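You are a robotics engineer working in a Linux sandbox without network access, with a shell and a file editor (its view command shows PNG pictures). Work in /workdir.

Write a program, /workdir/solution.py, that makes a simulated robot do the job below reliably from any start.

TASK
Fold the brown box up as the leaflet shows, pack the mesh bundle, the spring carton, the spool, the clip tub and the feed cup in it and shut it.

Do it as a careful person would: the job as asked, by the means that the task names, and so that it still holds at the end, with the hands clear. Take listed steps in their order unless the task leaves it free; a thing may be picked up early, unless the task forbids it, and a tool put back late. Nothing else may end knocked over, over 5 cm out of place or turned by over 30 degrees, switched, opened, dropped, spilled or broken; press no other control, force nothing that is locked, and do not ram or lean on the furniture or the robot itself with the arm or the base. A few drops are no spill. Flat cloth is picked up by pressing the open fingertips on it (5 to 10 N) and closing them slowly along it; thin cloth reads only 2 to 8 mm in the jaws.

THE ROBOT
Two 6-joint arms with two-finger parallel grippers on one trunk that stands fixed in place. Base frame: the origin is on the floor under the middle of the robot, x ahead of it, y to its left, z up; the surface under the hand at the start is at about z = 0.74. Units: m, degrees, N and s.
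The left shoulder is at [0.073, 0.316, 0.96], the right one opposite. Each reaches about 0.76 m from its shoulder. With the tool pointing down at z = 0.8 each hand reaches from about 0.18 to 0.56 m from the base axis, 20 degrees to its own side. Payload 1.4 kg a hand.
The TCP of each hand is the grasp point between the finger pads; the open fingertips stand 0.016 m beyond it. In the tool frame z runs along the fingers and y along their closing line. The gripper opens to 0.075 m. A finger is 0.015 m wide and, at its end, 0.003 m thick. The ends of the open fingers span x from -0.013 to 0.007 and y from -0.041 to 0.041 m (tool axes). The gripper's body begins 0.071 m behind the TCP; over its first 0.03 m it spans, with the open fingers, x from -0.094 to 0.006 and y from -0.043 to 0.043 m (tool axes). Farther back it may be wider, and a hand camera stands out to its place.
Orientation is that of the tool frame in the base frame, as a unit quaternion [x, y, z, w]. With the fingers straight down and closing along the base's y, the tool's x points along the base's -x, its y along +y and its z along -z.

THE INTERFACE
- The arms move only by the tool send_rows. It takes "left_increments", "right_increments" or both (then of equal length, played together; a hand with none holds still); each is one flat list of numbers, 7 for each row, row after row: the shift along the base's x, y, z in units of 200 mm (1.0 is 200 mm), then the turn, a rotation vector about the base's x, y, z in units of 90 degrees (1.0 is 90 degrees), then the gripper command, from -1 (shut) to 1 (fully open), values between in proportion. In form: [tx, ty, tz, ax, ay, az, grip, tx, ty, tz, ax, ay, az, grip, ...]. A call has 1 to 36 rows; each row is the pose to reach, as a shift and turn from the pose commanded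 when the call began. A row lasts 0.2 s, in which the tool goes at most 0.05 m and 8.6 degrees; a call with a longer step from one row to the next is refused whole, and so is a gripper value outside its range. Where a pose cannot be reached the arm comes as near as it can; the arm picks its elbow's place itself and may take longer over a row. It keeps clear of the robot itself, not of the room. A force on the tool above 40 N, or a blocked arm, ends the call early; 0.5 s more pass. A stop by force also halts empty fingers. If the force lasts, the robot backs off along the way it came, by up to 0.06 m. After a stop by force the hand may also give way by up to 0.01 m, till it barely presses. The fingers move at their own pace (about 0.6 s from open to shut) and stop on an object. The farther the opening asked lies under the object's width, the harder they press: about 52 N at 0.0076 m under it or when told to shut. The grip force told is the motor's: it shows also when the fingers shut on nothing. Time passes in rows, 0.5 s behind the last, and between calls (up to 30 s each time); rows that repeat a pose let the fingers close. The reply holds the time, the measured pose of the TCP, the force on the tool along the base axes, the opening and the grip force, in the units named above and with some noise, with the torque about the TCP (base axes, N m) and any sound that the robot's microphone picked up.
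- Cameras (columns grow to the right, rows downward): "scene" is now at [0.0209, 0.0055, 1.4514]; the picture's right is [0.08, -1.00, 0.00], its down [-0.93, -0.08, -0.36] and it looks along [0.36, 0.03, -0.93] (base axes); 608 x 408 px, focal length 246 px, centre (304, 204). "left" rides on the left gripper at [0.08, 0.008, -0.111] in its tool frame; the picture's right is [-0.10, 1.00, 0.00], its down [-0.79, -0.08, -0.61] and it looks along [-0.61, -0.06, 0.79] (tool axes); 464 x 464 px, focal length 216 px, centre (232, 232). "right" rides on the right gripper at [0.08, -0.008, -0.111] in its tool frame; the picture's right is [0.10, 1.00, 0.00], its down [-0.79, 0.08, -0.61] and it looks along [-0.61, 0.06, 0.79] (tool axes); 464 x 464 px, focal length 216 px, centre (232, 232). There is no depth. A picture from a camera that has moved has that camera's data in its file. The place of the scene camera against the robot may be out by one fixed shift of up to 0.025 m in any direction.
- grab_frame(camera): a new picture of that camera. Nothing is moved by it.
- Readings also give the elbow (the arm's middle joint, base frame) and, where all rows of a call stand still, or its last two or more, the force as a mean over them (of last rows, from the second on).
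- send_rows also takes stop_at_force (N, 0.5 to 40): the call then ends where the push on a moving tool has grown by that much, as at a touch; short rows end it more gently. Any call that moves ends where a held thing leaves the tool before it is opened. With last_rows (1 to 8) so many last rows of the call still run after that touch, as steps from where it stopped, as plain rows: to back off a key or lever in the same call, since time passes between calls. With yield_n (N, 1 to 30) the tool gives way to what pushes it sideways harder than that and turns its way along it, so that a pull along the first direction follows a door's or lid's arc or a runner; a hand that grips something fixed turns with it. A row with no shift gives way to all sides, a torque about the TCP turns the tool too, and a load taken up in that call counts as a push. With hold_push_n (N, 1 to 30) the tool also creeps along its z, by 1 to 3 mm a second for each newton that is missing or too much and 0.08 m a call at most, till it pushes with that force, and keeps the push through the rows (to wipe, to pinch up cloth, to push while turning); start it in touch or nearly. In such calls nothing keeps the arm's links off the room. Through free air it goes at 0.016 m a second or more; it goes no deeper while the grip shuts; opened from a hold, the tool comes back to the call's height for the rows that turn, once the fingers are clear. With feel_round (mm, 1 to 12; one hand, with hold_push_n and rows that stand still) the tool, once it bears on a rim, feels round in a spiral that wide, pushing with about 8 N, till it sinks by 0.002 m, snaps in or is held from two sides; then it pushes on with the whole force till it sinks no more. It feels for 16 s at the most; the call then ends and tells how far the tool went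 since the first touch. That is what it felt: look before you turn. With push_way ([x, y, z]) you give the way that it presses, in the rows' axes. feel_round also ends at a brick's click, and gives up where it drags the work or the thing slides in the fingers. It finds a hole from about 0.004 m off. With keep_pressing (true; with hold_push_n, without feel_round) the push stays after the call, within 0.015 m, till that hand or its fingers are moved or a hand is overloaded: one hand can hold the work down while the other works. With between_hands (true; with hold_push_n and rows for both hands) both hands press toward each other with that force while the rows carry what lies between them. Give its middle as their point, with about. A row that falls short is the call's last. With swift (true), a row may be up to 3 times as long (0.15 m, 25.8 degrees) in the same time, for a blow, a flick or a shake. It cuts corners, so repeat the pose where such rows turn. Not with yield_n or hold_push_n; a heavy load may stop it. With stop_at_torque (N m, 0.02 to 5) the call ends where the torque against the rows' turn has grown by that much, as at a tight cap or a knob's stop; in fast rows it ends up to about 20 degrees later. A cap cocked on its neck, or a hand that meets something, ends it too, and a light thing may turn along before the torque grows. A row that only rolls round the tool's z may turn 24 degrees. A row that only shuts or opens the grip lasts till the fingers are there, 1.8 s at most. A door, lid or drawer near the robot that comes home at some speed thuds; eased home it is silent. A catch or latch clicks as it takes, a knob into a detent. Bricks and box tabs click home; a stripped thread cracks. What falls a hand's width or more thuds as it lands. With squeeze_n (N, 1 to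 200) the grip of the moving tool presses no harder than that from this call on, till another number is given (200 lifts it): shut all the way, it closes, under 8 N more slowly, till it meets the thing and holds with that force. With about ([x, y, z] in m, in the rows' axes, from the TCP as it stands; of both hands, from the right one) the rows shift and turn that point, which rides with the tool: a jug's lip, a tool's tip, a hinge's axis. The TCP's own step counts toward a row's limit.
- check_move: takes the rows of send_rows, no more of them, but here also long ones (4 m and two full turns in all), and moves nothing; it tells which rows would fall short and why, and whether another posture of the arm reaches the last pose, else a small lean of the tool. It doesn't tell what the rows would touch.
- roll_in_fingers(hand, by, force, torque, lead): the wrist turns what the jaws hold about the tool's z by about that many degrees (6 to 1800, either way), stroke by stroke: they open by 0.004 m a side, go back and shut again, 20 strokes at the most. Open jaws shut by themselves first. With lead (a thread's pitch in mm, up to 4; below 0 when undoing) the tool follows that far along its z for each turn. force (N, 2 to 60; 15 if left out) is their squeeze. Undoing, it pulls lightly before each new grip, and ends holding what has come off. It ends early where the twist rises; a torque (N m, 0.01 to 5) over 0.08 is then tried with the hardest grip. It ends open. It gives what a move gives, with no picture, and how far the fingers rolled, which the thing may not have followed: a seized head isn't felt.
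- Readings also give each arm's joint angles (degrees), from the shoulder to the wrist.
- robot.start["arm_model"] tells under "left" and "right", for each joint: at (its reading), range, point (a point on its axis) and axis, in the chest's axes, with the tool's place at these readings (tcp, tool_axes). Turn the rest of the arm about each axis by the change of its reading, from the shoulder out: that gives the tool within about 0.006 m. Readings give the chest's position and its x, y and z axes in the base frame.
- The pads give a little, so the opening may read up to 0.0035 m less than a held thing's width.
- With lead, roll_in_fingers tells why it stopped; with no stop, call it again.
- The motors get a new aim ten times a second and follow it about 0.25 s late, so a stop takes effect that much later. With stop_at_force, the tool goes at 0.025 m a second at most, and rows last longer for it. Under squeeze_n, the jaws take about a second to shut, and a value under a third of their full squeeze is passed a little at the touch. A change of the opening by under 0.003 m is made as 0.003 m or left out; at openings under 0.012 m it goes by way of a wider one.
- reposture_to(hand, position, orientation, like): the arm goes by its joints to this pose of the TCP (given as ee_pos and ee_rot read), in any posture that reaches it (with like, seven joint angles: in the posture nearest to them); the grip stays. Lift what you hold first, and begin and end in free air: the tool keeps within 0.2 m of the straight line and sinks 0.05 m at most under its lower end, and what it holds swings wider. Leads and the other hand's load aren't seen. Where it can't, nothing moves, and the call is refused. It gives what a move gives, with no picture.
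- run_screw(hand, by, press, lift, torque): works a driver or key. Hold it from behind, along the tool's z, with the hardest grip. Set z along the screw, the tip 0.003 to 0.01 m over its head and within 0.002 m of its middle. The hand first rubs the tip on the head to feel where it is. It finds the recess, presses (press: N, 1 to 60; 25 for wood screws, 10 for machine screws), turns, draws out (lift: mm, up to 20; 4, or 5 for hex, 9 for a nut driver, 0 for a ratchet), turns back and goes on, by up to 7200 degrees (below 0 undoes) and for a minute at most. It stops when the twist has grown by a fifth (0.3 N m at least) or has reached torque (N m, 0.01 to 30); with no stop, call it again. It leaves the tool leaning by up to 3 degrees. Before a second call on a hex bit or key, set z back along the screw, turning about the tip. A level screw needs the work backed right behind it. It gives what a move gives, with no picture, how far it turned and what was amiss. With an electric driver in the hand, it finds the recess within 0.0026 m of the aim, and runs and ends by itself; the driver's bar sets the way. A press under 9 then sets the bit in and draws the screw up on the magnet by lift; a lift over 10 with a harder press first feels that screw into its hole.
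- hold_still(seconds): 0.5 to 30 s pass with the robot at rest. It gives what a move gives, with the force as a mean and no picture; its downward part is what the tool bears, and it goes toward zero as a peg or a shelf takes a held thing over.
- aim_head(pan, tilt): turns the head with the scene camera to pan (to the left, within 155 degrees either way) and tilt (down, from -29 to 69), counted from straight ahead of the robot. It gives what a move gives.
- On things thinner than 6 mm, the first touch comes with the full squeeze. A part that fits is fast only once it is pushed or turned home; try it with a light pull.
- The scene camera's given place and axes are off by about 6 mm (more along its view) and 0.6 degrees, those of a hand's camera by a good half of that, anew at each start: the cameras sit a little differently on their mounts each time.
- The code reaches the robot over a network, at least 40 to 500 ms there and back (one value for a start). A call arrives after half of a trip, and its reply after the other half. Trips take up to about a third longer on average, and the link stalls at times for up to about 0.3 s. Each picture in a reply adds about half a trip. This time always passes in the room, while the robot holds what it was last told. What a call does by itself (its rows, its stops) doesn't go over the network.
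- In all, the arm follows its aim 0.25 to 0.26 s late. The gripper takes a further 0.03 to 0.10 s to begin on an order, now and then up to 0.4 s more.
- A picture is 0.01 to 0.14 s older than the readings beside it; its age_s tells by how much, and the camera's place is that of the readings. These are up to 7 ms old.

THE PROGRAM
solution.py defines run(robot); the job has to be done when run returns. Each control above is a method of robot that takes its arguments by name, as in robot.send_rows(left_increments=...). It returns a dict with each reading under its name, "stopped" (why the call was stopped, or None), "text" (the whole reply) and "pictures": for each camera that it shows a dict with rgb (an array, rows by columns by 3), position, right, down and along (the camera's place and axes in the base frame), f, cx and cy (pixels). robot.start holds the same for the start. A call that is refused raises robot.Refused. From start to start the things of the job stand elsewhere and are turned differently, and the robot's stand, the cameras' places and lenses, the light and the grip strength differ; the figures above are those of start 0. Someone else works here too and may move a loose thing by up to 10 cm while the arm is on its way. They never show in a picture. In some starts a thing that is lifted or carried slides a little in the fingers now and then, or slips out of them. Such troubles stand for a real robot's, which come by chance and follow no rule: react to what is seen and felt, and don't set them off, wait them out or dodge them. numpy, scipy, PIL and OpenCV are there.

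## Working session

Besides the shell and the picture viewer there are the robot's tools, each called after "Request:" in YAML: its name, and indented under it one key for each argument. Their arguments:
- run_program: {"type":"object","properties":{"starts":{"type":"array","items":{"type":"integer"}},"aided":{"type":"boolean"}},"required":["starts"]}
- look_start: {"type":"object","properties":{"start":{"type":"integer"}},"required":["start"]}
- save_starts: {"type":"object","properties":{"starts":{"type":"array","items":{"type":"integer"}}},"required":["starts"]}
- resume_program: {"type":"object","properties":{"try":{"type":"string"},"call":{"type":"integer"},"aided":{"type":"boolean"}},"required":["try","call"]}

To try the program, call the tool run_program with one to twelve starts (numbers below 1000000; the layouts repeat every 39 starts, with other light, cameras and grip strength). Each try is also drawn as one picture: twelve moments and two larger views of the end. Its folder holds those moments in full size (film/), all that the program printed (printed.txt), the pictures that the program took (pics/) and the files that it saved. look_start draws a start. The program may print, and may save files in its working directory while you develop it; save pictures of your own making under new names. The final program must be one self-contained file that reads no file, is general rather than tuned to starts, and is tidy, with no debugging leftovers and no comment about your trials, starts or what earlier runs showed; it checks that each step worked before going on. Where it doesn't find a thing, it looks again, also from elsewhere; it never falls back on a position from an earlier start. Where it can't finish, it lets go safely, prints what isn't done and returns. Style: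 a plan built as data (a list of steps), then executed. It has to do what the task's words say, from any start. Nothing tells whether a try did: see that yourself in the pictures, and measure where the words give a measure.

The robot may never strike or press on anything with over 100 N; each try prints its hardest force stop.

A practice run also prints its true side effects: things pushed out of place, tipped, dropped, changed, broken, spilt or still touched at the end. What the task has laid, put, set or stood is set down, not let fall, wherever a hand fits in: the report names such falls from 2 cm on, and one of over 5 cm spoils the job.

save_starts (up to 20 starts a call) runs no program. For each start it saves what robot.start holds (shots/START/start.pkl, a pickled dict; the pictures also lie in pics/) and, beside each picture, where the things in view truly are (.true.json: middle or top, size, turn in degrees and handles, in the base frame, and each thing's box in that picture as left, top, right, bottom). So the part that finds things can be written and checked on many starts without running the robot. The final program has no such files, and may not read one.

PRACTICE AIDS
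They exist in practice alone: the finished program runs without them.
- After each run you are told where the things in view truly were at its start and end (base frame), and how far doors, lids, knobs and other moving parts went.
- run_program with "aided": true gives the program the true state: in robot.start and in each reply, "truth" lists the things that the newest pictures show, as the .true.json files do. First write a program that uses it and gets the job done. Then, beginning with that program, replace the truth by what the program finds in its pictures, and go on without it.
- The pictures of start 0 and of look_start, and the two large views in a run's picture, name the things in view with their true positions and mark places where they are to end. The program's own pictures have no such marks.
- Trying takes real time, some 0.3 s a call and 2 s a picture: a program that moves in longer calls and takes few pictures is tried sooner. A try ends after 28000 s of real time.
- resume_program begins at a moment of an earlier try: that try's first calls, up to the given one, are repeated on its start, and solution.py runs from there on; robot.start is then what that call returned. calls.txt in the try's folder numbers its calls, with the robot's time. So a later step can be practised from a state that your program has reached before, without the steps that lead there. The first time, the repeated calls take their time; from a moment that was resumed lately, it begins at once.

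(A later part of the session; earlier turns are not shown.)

```bash
cd /workdir; ls; wc src/*; cat src/00_head.py src/05_box.py
```

```text
D.pkl
__pycache__
a1.py
a2.py
a3.py
a4.py
a5.py
a6.py
a7.py
a8.py
e.py
l.sh
lay.py
m.py
mk.sh
pics
runs
shots
solution.py
src
start0
  169   822  6187 src/00_head.py
   62   377  2870 src/05_box.py
  185  1129  9573 src/10_rig.py
  113   780  6014 src/20_see.py
   81   495  4109 src/40_fold.py
   23    98  1191 src/b0.py
   83   656  4940 src/dev.py
   39   154  2338 src/e1.py
   20    48  1128 src/e2.py
   42   272  1936 src/kin.py
  817  4831 40286 total
"""Fold the mailer box, pack five things in it and shut it."""
import cv2
import numpy as np
from scipy.ndimage import map_coordinates
from scipy.spatial.transform import Rotation

TABLE = 0.74
MM = 0.001
X, Y, Z = np.eye(3)
HANDS = ('left', 'right')
SIDE = {'left': 1, 'right': -1}
OTHER = {'left': 'right', 'right': 'left'}


class Failed(Exception):
    """A step could not be done."""


# ---------------------------------------------------------------- geometry

def unit(v):
    v = np.asarray(v, float)
    return v / np.linalg.norm(v)


def turn(vec):
    return cv2.Rodrigues(np.asarray(vec, float))[0]


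def rot(axis, degrees):
    return turn(unit(axis) * np.radians(degrees))


def rotvec(R):
    return Rotation.from_matrix(R).as_rotvec()


def pose(p=(0, 0, 0), R=np.eye(3)):
    T = np.eye(4)
    T[:3, :3], T[:3, 3] = R, p
    return T


def inv(T):
    return pose(-T[:3, :3].T @ T[:3, 3], T[:3, :3].T)


def apply(T, points):
    return np.asarray(points, float) @ T[:3, :3].T + T[:3, 3]


def axes(z, x):
    """The rotation with this z axis and its x axis as near to x as can be."""
    z = unit(z)
    x = unit(np.asarray(x, float) - z * (z @ x))
    return np.column_stack([x, np.cross(z, x), z])


def about(point, axis, degrees):
    R = rot(axis, degrees)
    return pose(np.asarray(point) - R @ point, R)


def nudged(T, twist):
    """T shifted by twist[:3] and turned about its own origin by twist[3:]."""
    return pose(T[:3, 3] + twist[:3], turn(twist[3:]) @ T[:3, :3])


def shifted(T, shift):
    return pose(T[:3, 3] + shift, T[:3, :3])


def twist_to(A, B):
    return np.r_[B[:3, 3] - A[:3, 3], rotvec(B[:3, :3] @ A[:3, :3].T)]


def cross(a, b):
    return np.stack([a[..., 1] * b[..., 2] - a[..., 2] * b[..., 1],
                     a[..., 2] * b[..., 0] - a[..., 0] * b[..., 2],
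                     a[..., 0] * b[..., 1] - a[..., 1] * b[..., 0]], -1)


DOWN = axes(-Z, -X)


# ---------------------------------------------------------------- the arms

JOINTS = [0, 1, 3, 4, 5, 6]
FRICTION = np.array([0.24, 0.65, 0.55, 0.38, 0.42, 0.35])   # degrees that a joint trails its aim
PLAY = np.array([0.18, 0.05, 0.04, 0.05, 0.07, 0.04])       # degrees of backlash, each way
STIFFNESS = np.array([80, 80, 80, 10, 10, 10])              # N m a radian
TIP = np.array([0.002, 0, 0.0155])                          # the end of the shut fingers, tool frame
SAG = np.array([0.0, 0.07, 0.05, 0.55, 0.35, 0.0])          # degrees for each N m of weight


class Arm:
    """Kinematics of one arm; angles in degrees."""

    def __init__(self, start, hand):
        model = start['arm_model'][hand]
        chest = pose(start['chest position'], np.array(start['chest axes']).T)
        self.zero = np.array(model['at'])[JOINTS]
        self.low, self.high = np.array(model['range'])[JOINTS].T
        self.points = apply(chest, np.array(model['point'])[JOINTS])
        self.axes = np.array([chest[:3, :3] @ unit(model['axis'][j]) for j in JOINTS])
        tool = Rotation.from_matrix(np.array(model['tool_axes']).T).as_matrix()
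        self.tool = chest @ pose(model['tcp'], tool)

    def chain(self, q):
        """The tool's pose, and a point on and the direction of each joint's axis."""
        R, t = np.eye(3), np.zeros(3)
        points, dirs = np.empty((6, 3)), np.empty((6, 3))
        for j, angle in enumerate(np.radians(q - self.zero)):
            points[j], dirs[j] = R @ self.points[j] + t, R @ self.axes[j]
            Q = turn(dirs[j] * angle)
            R, t = Q @ R, Q @ (t - points[j]) + points[j]
        return pose(t, R) @ self.tool, points, dirs

    def fk(self, q):
        return self.chain(q)[0]

    def jacobian(self, q, point=(0, 0, 0)):
        T, points, dirs = self.chain(q)
        return np.vstack([cross(dirs, apply(T, point) - points).T, dirs.T])

    def strain(self, q, wrench):
        """How far the aim must lie beyond q for the fingertips to put this force and torque on things."""
        return np.degrees(self.jacobian(q, TIP).T @ wrench / STIFFNESS) if np.any(wrench) else 0

    def ik(self, goal, q, rounds=30):
        """Joint angles near q for this pose, and how far they miss it (m)."""
        weight = np.array([1, 1, 1, 0.15, 0.15, 0.15])
        for _ in range(rounds):
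            T, points, dirs = self.chain(q)
            miss = weight * np.r_[goal[:3, 3] - T[:3, 3], cv2.Rodrigues(goal[:3, :3] @ T[:3, :3].T)[0].ravel()]
            if miss @ miss < 1e-9:
                break
            J = weight[:, None] * np.vstack([cross(dirs, T[:3, 3] - points).T, dirs.T])
            step = np.degrees(np.linalg.solve(J.T @ J + 2e-5 * np.eye(6), J.T @ miss))
            q = np.clip(q + step * min(1, 25 / (abs(step).max() + 1e-9)), self.low, self.high)
        return q, np.linalg.norm(miss)

    def solve(self, goal, q=None):
        """Joint angles for a pose, and the degrees left to the nearest limit (below 0: out of reach)."""
        if q is None:
            way = apply(goal, [-0.044, 0, -0.13]) - self.points[0]
            bearing = np.degrees(np.arctan2(way[1], way[0]))
            roll = (np.degrees(np.arctan2(goal[1, 0], goal[0, 0])) - bearing) % 360 - 180
            q = np.clip([-bearing, 45, 95, 35, 90, roll], self.low, self.high)
        q, miss = self.ik(goal, q)
        return q, -1000 * miss if miss > 0.0005 else min((q - self.low).min(), (self.high - q).min())

    def room(self, path):
        """The least room to the joint limits along a path."""
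        q, least = None, 90
        for T in path:
            q, room = self.solve(T, q)
            least = min(least, room)
        return least

    def sag(self, q):
        """How far the joints give under the arm's weight."""
        T, points, dirs = self.chain(q)
        places = np.array([(points[1] + points[2]) / 2, (points[2] + points[3]) / 2, (points[3] + points[4]) / 2,
                           points[5], apply(T, [-0.028, 0, -0.1])])
        masses = np.array([1.2, 1.0, 0.45, 0.4, 0.78])
        borne = np.arange(1, 6)[None] >= np.arange(6)[:, None]
        levers = cross(places[None] - points[:, None], -9.81 * Z) * (borne * masses)[..., None]
        return SAG * (levers.sum(1) * dirs).sum(1)


# ---------------------------------------------------------------- the box

CARD = 0.003


class Panel:
    """A piece of the blank. Millimetres on the flat blank: x to its right, y toward the lid."""

    def __init__(self, parent, crease, out, corners):
        self.parent = parent
        self.crease, self.out = np.r_[np.multiply(crease, MM), CARD / 2], np.r_[out, 0.0]
        self.axis = np.cross(self.out, Z)
        self.corners = np.array(corners) * MM
        self.length = ((self.corners - self.crease[:2]) @ self.out[:2]).max()


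def both_ways(half):
    return half + [(-x, y) for x, y in half[::-1]]


PANELS = {
    'base': Panel(None, (0, 0), (1, 0), both_ways([(91.5, -86.7), (91.5, 86.7)])),
    'front wall': Panel('base', (0, -86.7), (0, -1), both_ways([(92, -129.6), (92, -86.7)])),
    'wall top': Panel('front wall', (0, -129.6), (0, -1), both_ways([(89, -136.2), (89, -129.6)])),
    'inner wall': Panel('wall top', (0, -136.2), (0, -1), both_ways([(86.2, -176.6), (89, -136.2)])),
    'back wall': Panel('base', (0, 86.7), (0, 1), both_ways([(92, 86.7), (92, 129.7)])),
    'lid': Panel('back wall', (0, 129.7), (0, 1), both_ways([(87, 129.7), (87, 286.3), (82, 292.7)])),
    'lid flap': Panel('lid', (0, 292.7), (0, 1), both_ways([(82, 292.7), (70.5, 327.4)]))}
for end, sign in (('right', 1), ('left', -1)):
    for name, parent, crease, out, corners in (
            ('side', 'base', (91.5, 0), (1, 0), [(91.5, -83.4), (134.7, -83.4), (134.7, 83.4), (91.5, 83.4)]),
            ('front ear', end + ' side', (114, -83.4), (0, -1),
             [(94.7, -138.2), (122.8, -138.2), (133, -118.1), (133, -83.4), (94.7, -83.4)]),
            ('back ear', end + ' side', (114, 83.4), (0, 1),
             [(94.7, 83.4), (133, 83.4), (133, 114.4), (122.8, 134.6), (94.7, 134.6)]),
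            ('lid wing', 'lid', (87, 215), (1, 0),
             [(87, 136), (98, 139.9), (107.8, 150), (114.9, 160.9), (122, 175), (122, 272.7), (87, 286.3)])):
        PANELS[end + ' ' + name] = Panel(parent, np.multiply(crease, (sign, 1)), np.multiply(out, (sign, 1)),
                                         [(sign * x, y) for x, y in corners[::sign]])
HINGE = {name: 32 + k for k, name in enumerate(PANELS) if k}     # where the estimate keeps each fold's angle


def panel_frames(state):
    """For each panel, the motion that takes it from the flat blank to where it is."""
    x, y, yaw = state[BOX]
    frames = {'base': pose([x, y, TABLE], turn(yaw * Z))}
    for name, index in HINGE.items():
        panel = PANELS[name]
        R = turn(panel.axis * state[index])
        frames[name] = frames[panel.parent] @ pose(panel.crease - R @ panel.crease, R)
    return frames


def rest_after(folded):
    """The angle that a crease springs back to from this fold."""
    return max(0, 0.615 * (folded - 13))


def fold_for(rest):
    return rest / 0.615 + 13
```

```bash
cd /workdir; cat src/10_rig.py src/40_fold.py src/dev.py; cat e.py
```

```text
# ---------------------------------------------------------------- calibration and motion

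OFFSET = {'left': slice(0, 6), 'right': slice(12, 18)}      # joint offsets, radians
MOUNT = {'left': slice(6, 12), 'right': slice(18, 24), 'scene': slice(24, 30)}
BOX = slice(30, 33)                                         # x, y, yaw


def wrench(push):
    """Forces, filled up with zero torques where they have none."""
    push = np.asarray(push, float)
    return push if push.shape[-1] == 6 else np.concatenate([push, 0 * push], -1)


class Rig:
    """The robot, with a running estimate of its own errors and of the box's place."""

    def __init__(self, robot):
        self.robot = robot
        self.arm = {h: Arm(robot.start, h) for h in HANDS}
        self.state = np.zeros(33 + len(HINGE))
        arm = [0.012] * 3 + [0.035] * 3 + [0.003] * 3 + [0.006] * 3
        self.cov = np.diag(np.square(arm + arm + [0.015] * 3 + [0.012] * 3 + [1, 1, 1] + [0.001] * len(HINGE)))
        self.q, self.play, self.read = {}, {h: np.zeros(6) for h in HANDS}, {}
        self.take(robot.start)
        self.aim = dict(self.read)
        self.lead = {h: np.zeros(6) for h in HANDS}
        self.goal = {h: self.tool(h) for h in HANDS}
        self.grip = {h: 0.075 for h in HANDS}
        self.push = {h: np.zeros(6) for h in HANDS}

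    def take(self, reply):
        """Note the readings of a reply."""
        self.reply = reply
        for h in HANDS:
            self.read[h] = pose(reply[h + '_ee_pos'], Rotation.from_quat(reply[h + '_ee_rot']).as_matrix())
            q = self.arm[h].ik(self.read[h], np.array(reply[h + '_joint angles'])[JOINTS], 4)[0]
            self.play[h] = np.clip(self.play[h] - (q - self.q.get(h, q)), -PLAY, PLAY)
            self.q[h] = q
        return reply

    def error(self, h, q, state=None):
        """True joint angles minus read ones, backlash apart."""
        return np.degrees((self.state if state is None else state)[OFFSET[h]]) + self.arm[h].sag(q)

    def tool(self, h, state=None):
        """Where the tool truly is."""
        return self.arm[h].fk(self.q[h] + self.play[h] + self.error(h, self.q[h], state))

    def force(self, h):
        return np.array(self.reply[h + '_ft_force'])

    def width(self, h):
        return self.reply[h + '_grip_width']

    def box(self, state=None):
        x, y, yaw = (self.state if state is None else state)[BOX]
        return pose([x, y, TABLE], turn(yaw * Z))

    def angle(self, name):
        return np.degrees(self.state[HINGE[name]])

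    def camera(self, shot, state=None):
        """Where a picture was truly taken from."""
        state = self.state if state is None else state
        mount = nudged(np.eye(4), state[MOUNT[shot.name]])
        if shot.name == 'scene':
            return shot.given @ mount
        arm = self.arm[shot.name]
        true = arm.fk(shot.q + shot.play + self.error(shot.name, shot.q, state))
        return true @ inv(arm.fk(shot.q)) @ shot.given @ mount

    def update(self, residual, noise):
        """Kalman step; residual(state) should be zero, give or take the noise's covariance."""
        state = self.state.copy()
        for _ in range(2):
            r = residual(state)
            H = np.array([(residual(state + 1e-5 * e) - r) / 1e-5 for e in np.eye(len(state))]).T
            S = H @ self.cov @ H.T + noise
            gain = np.linalg.solve(S, H @ self.cov).T
            surprise = r + H @ (self.state - state)
            state = self.state - gain @ surprise
        self.state, self.cov = state, self.cov - gain @ S @ gain.T
        return surprise @ np.linalg.solve(S, surprise)

    def look(self, name):
        return Shot(self, name, self.robot.grab_frame(camera=name)['pictures'][name])

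    def send(self, aims, grips, **options):
        """Play lists of aims (poses as the robot reads them), 36 rows a call. Tells why it stopped."""
        count = len(next(iter(aims.values())))
        for first in range(0, count, 36):
            rows = {}
            for h in aims:
                rows[h + '_increments'] = [
                    float(v) for T, grip in zip(aims[h][first:first + 36], grips[h][first:first + 36])
                    for v in np.r_[twist_to(self.aim[h], T) / np.repeat([0.2, np.pi / 2], 3),
                                   np.clip(grip / 0.0375 - 1, -1, 1)]]
            reply = self.take(self.robot.send_rows(**rows, **options))
            stopped = reply['stopped'] or ('out of reach' if 'out of reach' in reply['text'] else None)
            for h in aims:
                self.aim[h], self.grip[h] = aims[h][:first + 36][-1], grips[h][:first + 36][-1]
            if stopped:
                for h in aims:
                    self.aim[h], self.goal[h] = self.read[h], self.tool(h)
                    self.lead[h], self.push[h] = np.zeros(6), np.zeros(6)
                return stopped
        return None

    def follow(self, paths, grips=None, pushes=None, step=0.03, rest=1, lead=True, **options):
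        """Take each hand through its list of true poses; the lists are played together."""
        paths = {h: [self.goal[h]] + list(path) for h, path in paths.items()}
        grips = {h: np.broadcast_to((grips or {}).get(h, self.grip[h]), len(paths[h]) - 1) for h in paths}
        pushes = {h: np.vstack([self.push[h], np.broadcast_to(wrench((pushes or {}).get(h, np.zeros(3))), (len(paths[h]) - 1, 6))])
                  for h in paths}
        aims, widths = {h: [] for h in paths}, {h: [] for h in paths}
        q = {h: self.arm[h].ik(self.goal[h], self.q[h])[0] for h in paths}
        for k in range(len(next(iter(grips.values())))):
            moves = {h: twist_to(path[k], path[k + 1]) for h, path in paths.items()}
            count = max(max(np.linalg.norm(m[:3]) / step, np.linalg.norm(m[3:]) / min(0.115, 8 * step),
                            np.linalg.norm((pushes[h][k + 1] - pushes[h][k]) * [1, 1, 1, 5, 5, 5]) / 3) for h, m in moves.items())
            for share in np.linspace(0, 1, max(1, int(np.ceil(count))) + 1)[1:]:
                for h in paths:
                    new = self.arm[h].ik(nudged(paths[h][k], share * moves[h]), q[h])[0]
                    if lead:
                        self.lead[h] = np.clip(self.lead[h] + 3 * (new - q[h]) * FRICTION, -FRICTION - PLAY, FRICTION + PLAY)
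                    q[h] = new
                    strain = self.arm[h].strain(new, pushes[h][k] + share * (pushes[h][k + 1] - pushes[h][k]))
                    aims[h].append(self.arm[h].fk(new - self.error(h, new) + self.lead[h] + strain))
                    widths[h].append(grips[h][k])
        for h in paths:
            aims[h] += aims[h][-1:] * rest
            widths[h] += widths[h][-1:] * rest
            self.goal[h], self.push[h] = paths[h][-1], pushes[h][-1]
        return self.send(aims, widths, **options)

    def go(self, h, *path, grip=None, push=(0, 0, 0), **options):
        return self.follow({h: path}, None if grip is None else {h: grip}, {h: push}, **options)

    def travel(self, h, T, height=0.1, grip=None):
        """Go up to this height over the table, across, and down to T."""
        def raised(T):
            return shifted(T, max(0, TABLE + height - T[2, 3]) * Z)
        arm = self.arm[h]
        first, last = arm.ik(raised(self.goal[h]), self.q[h])[0], arm.solve(raised(T))[0]
        across = [raised(arm.fk(q)) for q in np.linspace(first, last, 2 + int(abs(last - first).max() / 5.5))]
        return self.go(h, *across, T, grip=grip, step=0.04)

    def force_along(self, h, path, grips, most=14):
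        """Follow a path against a resistance, pushing harder wherever the hand falls behind."""
        for T, grip in zip(path, np.broadcast_to(grips, len(path))):
            stopped = self.go(h, T, grip=grip, push=self.push[h], step=0.012)
            if stopped:
                return stopped
            J = self.arm[h].jacobian(self.q[h], TIP)[:3]
            miss = apply(self.goal[h], TIP) - apply(self.tool(h), TIP)
            force = self.push[h][:3] + 0.8 * np.linalg.solve(J / STIFFNESS @ J.T, miss)
            self.push[h] = wrench(force * min(1, most / np.linalg.norm(force)))
        return None

    def felt(self, h):
        """The force that the fingertips put on things, from how far the joints lag behind their aim."""
        arm = self.arm[h]
        lag = arm.ik(self.aim[h], self.q[h])[0] - self.q[h]
        J = np.degrees(arm.jacobian(self.q[h], TIP)[:3].T / STIFFNESS[:, None])
        return np.linalg.lstsq(J / FRICTION[:, None], lag / FRICTION, rcond=None)[0]

    def settle(self, h, within=0.001, rounds=3):
        """Work off what friction has left of the way to the goal."""
        arm = self.arm[h]
        for _ in range(rounds):
            miss = twist_to(self.tool(h), self.goal[h])
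            if np.linalg.norm(miss[:3]) < within:
                break
            J = np.radians(arm.jacobian(self.q[h])) * np.array([1, 1, 1, 0.05, 0.05, 0.05])[:, None]
            need = np.linalg.solve(J.T @ J + 1e-7 * np.eye(6), J.T @ (miss * [1, 1, 1, 0.05, 0.05, 0.05]))
            aim = arm.ik(self.aim[h], self.q[h])[0]
            ahead = aim - self.q[h]
            slack = np.where(ahead * need < 0, -ahead + np.sign(need) * 0.6 * FRICTION, 0) * (abs(need) > 0.12)
            aim = aim + np.clip(need, -1.2, 1.2) + slack
            true = arm.ik(self.goal[h], self.q[h])[0]
            self.lead[h] = aim - true + self.error(h, true)
            self.send({h: [arm.fk(aim)] * 2}, {h: [self.grip[h]] * 2})
        return twist_to(self.tool(h), self.goal[h])[:3]


# ---------------------------------------------------------------- folding

class Straddle:
    """One hand astride a crease that lies on the table: its inner finger holds the blank down
    while its outer finger works the panel."""

    def __init__(self, rig, name, length):
        self.rig, self.length = rig, length
        panel, box = PANELS[name], rig.box()
        self.crease = apply(box, panel.crease * [1, 1, 0])
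        self.out, self.axis = box[:3, :3] @ panel.out, box[:3, :3] @ panel.axis
        choices = []
        for self.hand in HANDS:
            for self.way in (1, -1):
                room = rig.arm[self.hand].room([self.pose(0.01, lean, 0.05) for lean in (0, 25, 48)])
                choices.append((room, self.hand, self.way))
        self.room, self.hand, self.way = max(choices)

    def pose(self, inside, lean, opening, height=0.002):
        """The inner fingertip this far inside the crease, and the hand leaning inward."""
        R = rot(self.axis, lean) @ axes(-Z, self.way * self.axis)
        return pose(self.crease - inside * self.out + height * Z + opening / 2 * rot(self.axis, lean) @ self.out - R @ TIP, R)

    def press(self, lean, opening, force, moment=0.0):
        lever = -opening / 2 * rot(self.axis, lean) @ self.out
        return np.r_[-force * Z, np.cross(lever, -force * Z) + moment * self.axis]

    def land(self, inside, lean, opening, force):
        rig, h = self.rig, self.hand
        rig.travel(h, self.pose(inside, lean, opening, 0.009), 0.085, opening)
        rig.settle(h)
        rig.go(h, self.pose(inside, lean, opening), step=0.004)
        rig.go(h, self.pose(inside, lean, opening), push=self.press(lean, opening, force))
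        trace(rig, h, 'land')

    def leave(self, inside, lean, opening):
        rig, h = self.rig, self.hand
        rig.go(h, self.pose(inside, lean, opening, 0.008), grip=opening, rest=3, squeeze_n=200)
        rig.go(h, self.pose(inside, lean, opening, 0.02), self.pose(inside, 0, opening, 0.075))
        trace(rig, h, 'leave')


def lift_panel(rig, name, length, angle):
    """Pinch the panel's edge against the inner finger and roll the hand to break the crease."""
    grip = Straddle(rig, name, length)
    h, inside = grip.hand, 0.008
    span = length * np.cos(np.radians(angle)) + inside
    grip.land(inside + 0.002, -3, span + 0.009, 19)
    rig.go(h, grip.pose(inside, -3, span), push=grip.press(0, span, 21), grip=0, squeeze_n=10, rest=6)
    trace(rig, h, 'close')
    for lean in (8, 20, 33, 46):
        span = rig.width(h)
        if span < 0.6 * length * np.cos(np.radians(angle)):
            break
        rig.go(h, grip.pose(0.005, lean, span), push=grip.press(lean, span, 21, 0.15), step=0.012, rest=2, squeeze_n=14)
        trace(rig, h, lean)
    grip.leave(0.005, lean, length + 0.018)


def press_over(rig, name, length, angle, target):
    """Fold a raised panel on over the blank by closing the jaws on it as the hand leans."""
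    grip = Straddle(rig, name, length)
    h, inside = grip.hand, min(0.75 * length, 0.068 - length * np.cos(np.radians(angle)))

    def edge(fold, radius):
        t = np.radians(fold)
        return np.array([inside + radius * np.cos(t) + CARD / 2 * np.sin(t), radius * np.sin(t) - CARD / 2 * (1 + np.cos(t))])
    grip.land(inside, 0, edge(angle, length)[0] + 0.007, 19)
    end = edge(target, 0.62 * length)
    last, above = np.degrees(np.arctan2(end[1], end[0])), edge(angle, length)[1]
    for fold in np.linspace(angle, target, 8)[1:]:
        chord = edge(fold, length)
        lean = min(last, np.degrees(np.arctan2(chord[1], chord[0]) - np.arcsin(above / np.linalg.norm(chord))))
        t, a = np.radians(fold), np.radians(lean)
        opening = chord @ [np.cos(a), np.sin(a)] if fold - lean < 90 else edge(fold, 0) @ [np.sin(t), -np.cos(t)] / np.sin(t - a)
        rig.go(h, grip.pose(inside, lean, opening), push=grip.press(lean, opening, 21, 0.12), grip=opening - 0.002,
               step=0.012, rest=2, squeeze_n=25)
        trace(rig, h, (round(fold), round(lean), round(opening * 1000)))
    grip.leave(inside, lean, 0.06)


import pickle, sys, os, time
np.set_printoptions(precision=1, suppress=True, linewidth=200)
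_LOG = open('log.txt', 'w')
def log(*a):
    print(*a, file=_LOG, flush=True)
class Counted:
    def __init__(s, robot, n=0): s._r = robot; s.n = n; s.start = robot.start; s.Refused = robot.Refused
    def __getattr__(s, k):
        f = getattr(s._r, k)
        def g(**kw):
            s.n += 1
            r = f(**kw); s.truth = r.get('truth', getattr(s, 'truth', []))
            extra = [l for l in r['text'].split('\n') if not l.startswith(('left_', 'right_', 'chest', 'head', 'time_s', 'stops so far', 'left joints allow', 'right joints allow'))]
            if extra and k != 'grab_frame': log('   !', s.n, k, str(extra)[:260])
            return r
        return g
def save(rig, tag, extra=None):
    r = rig.robot; rig.robot = None
    pickle.dump(({k: v for k, v in rig.__dict__.items() if k not in ('arm',)}, {h: a.__dict__ for h, a in rig.arm.items()}, r.n, extra), open(f'cp_{tag}.pkl', 'wb')); rig.robot = r
    log('CHECKPOINT', tag, 'call', r.n)
def load(robot, path):
    import glob
    d, arms, n, extra = pickle.load(open(sorted(glob.glob('/workdir/runs/' + path))[-1], 'rb'))
    rig = Rig.__new__(Rig); rig.__dict__.update(d); rig.robot = Counted(robot, n); rig.arm = {}
    for h in HANDS:
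        rig.arm[h] = Arm.__new__(Arm); rig.arm[h].__dict__.update(arms[h])
    rig.extra = extra
    if len(rig.state) == 33:
        n = len(HINGE); rig.state = np.r_[rig.state, np.zeros(n)]; c = np.eye(33 + n) * 1e-6; c[:33, :33] = rig.cov; rig.cov = c
    rig.push = {h: wrench(getattr(rig, 'push', {}).get(h, np.zeros(3))) for h in HANDS}
    return rig
def truth(rig, pic=True):
    if pic: rig.look('scene')
    T = {t['name'].replace('brown box ', ''): t for t in rig.robot.truth}
    b = T.get('brown box', {})
    return str((b.get('centre'), b.get('yaw'), b.get('tilt'))) + ' ' + ' '.join(f"{k}={t['now']:.0f}" for k, t in sorted(T.items()) if 'now' in t and abs(t['now']) > 0.6)
def park(rig):
    rig.follow({h: [pose([0.25, 0.36 * SIDE[h], 0.97], DOWN)] for h in HANDS})
def calibrate(rig):
    park(rig)
    shot = rig.look('scene')
    box, score = match_blank(shot, rig.camera(shot), np.array([0.42, 0.05]), np.radians(np.r_[-50:51:3, 130:231:3]), 0.3)
    rig.state[BOX] = box
    log('match', box[:2] * 1000, np.degrees(box[2]), score, sight_blank(rig, 'scene'))
    c = rig.box()[:3, 3]
    for h in HANDS:
        s = SIDE[h]; first = True
        for dp, yaw, lean in [((-.04, .06, .15), 45, (0, -10)), ((-.03, .02, .08), 90, (-20, 0)), ((-.05, -.04, .07), 10, (-25, 0)), ((0, 0, .07), 50, (10, -25)), ((-.05, .05, .06), 110, (0, 0))]:
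            T = pose(c + np.array(dp) * [1, s, 1], turn(np.radians([lean[0] * s, lean[1], 0])) @ rot(Z, -s * yaw) @ DOWN)
            q, e = rig.arm[h].ik(T, rig.q[h])
            rig.go(h, rig.arm[h].fk(q)); n = sight_blank(rig, h, first); first = first and n < 90
            log(h, round(e, 4), n, rig.state[BOX][:2] * 1000, np.degrees(rig.state[32]).round(2), np.degrees(rig.state[OFFSET[h]]), rig.state[MOUNT[h]][:3] * 1000)
        rig.go(h, shifted(rig.goal[h], 0.06 * Z), pose([0.25, 0.36 * s, 0.97], DOWN))
def at(B, p, R, point=TIP):
    """tool pose with its point at p (box frame, mm), R in the world"""
    return pose(apply(B, np.array(p) * MM) - R @ point, R)
def tipin(rig, h, point=TIP):
    return apply(inv(rig.box()) @ rig.tool(h), point) * 1000

def true_state(rig):
    T = {t['name'].replace('brown box ', ''): t for t in rig.robot.truth}
    a, b = [], []
    for k in ('front wall', 'back wall', 'left side', 'right side'):
        if k in T: a.append(PANELS[k].crease[:2]); b.append(T[k]['pivot'][:2])
    P = None
    if 'brown box' in T:
        a.append([0, 0]); b.append(T['brown box']['centre'][:2]); a = np.array(a) @ [1, 1j]; b = np.array(b) @ [1, 1j]
        yaw = np.angle(((b - b.mean()) * np.conj(a - a.mean())).sum() + 0.01 * np.exp(1j * np.radians(T['brown box']['yaw'])))
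        c = b.mean() - a.mean() * np.exp(1j * yaw); P = pose([c.real, c.imag, TABLE], turn(yaw * Z))
    return P, {k: t['now'] for k, t in T.items() if 'now' in t}
def aided_observe(rig):
    rig.look('scene'); P, ang = true_state(rig)
    if P is not None:
        if not hasattr(rig, 'gauge'): rig.gauge = rig.box() @ inv(P)
        P = rig.gauge @ P; rig.state[BOX] = P[0, 3], P[1, 3], np.arctan2(P[1, 0], P[0, 0])
    for k, v in ang.items(): rig.state[HINGE[k]] = np.radians(v)
def brief(rig):
    P, ang = true_state(rig)
    return ('' if P is None else f'box {P[0,3]*1000:.0f} {P[1,3]*1000:.0f} {np.degrees(np.arctan2(P[1,0],P[0,0])):.1f} ') + ' '.join(f"{''.join(w[0] for w in k.split()).upper()}={v:.0f}" for k, v in sorted(ang.items()) if abs(v) > 1.5)
def trace(rig, h, tag=''):
    g = rig.width(h); log(' ', tag, h[0], 'tip', tipin(rig, h), 'g', round(g * 1000, 1), rig.reply[h + '_grasp_force'], 'F', rig.box()[:3, :3].T @ rig.felt(h), brief(rig))
def run(robot):
    rig = load(robot,'006*/cp_cal.pkl'); aided_observe(rig)
    for name in ('right side','left side'):
        L=PANELS[name].length; g=Straddle(rig,name,L); log(name,g.hand,g.way,g.room)
        for k in range(4):
            if rig.angle(name)>30: break
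            lift_panel(rig,name,L,rig.angle(name)); aided_observe(rig)
        else: return
        save(rig,name[0]+'lift')
        press_over(rig,name,L,rig.angle(name),157); rig.look(g.hand); aided_observe(rig)
        if rig.angle(name)<70: return
    save(rig,'sides')
```

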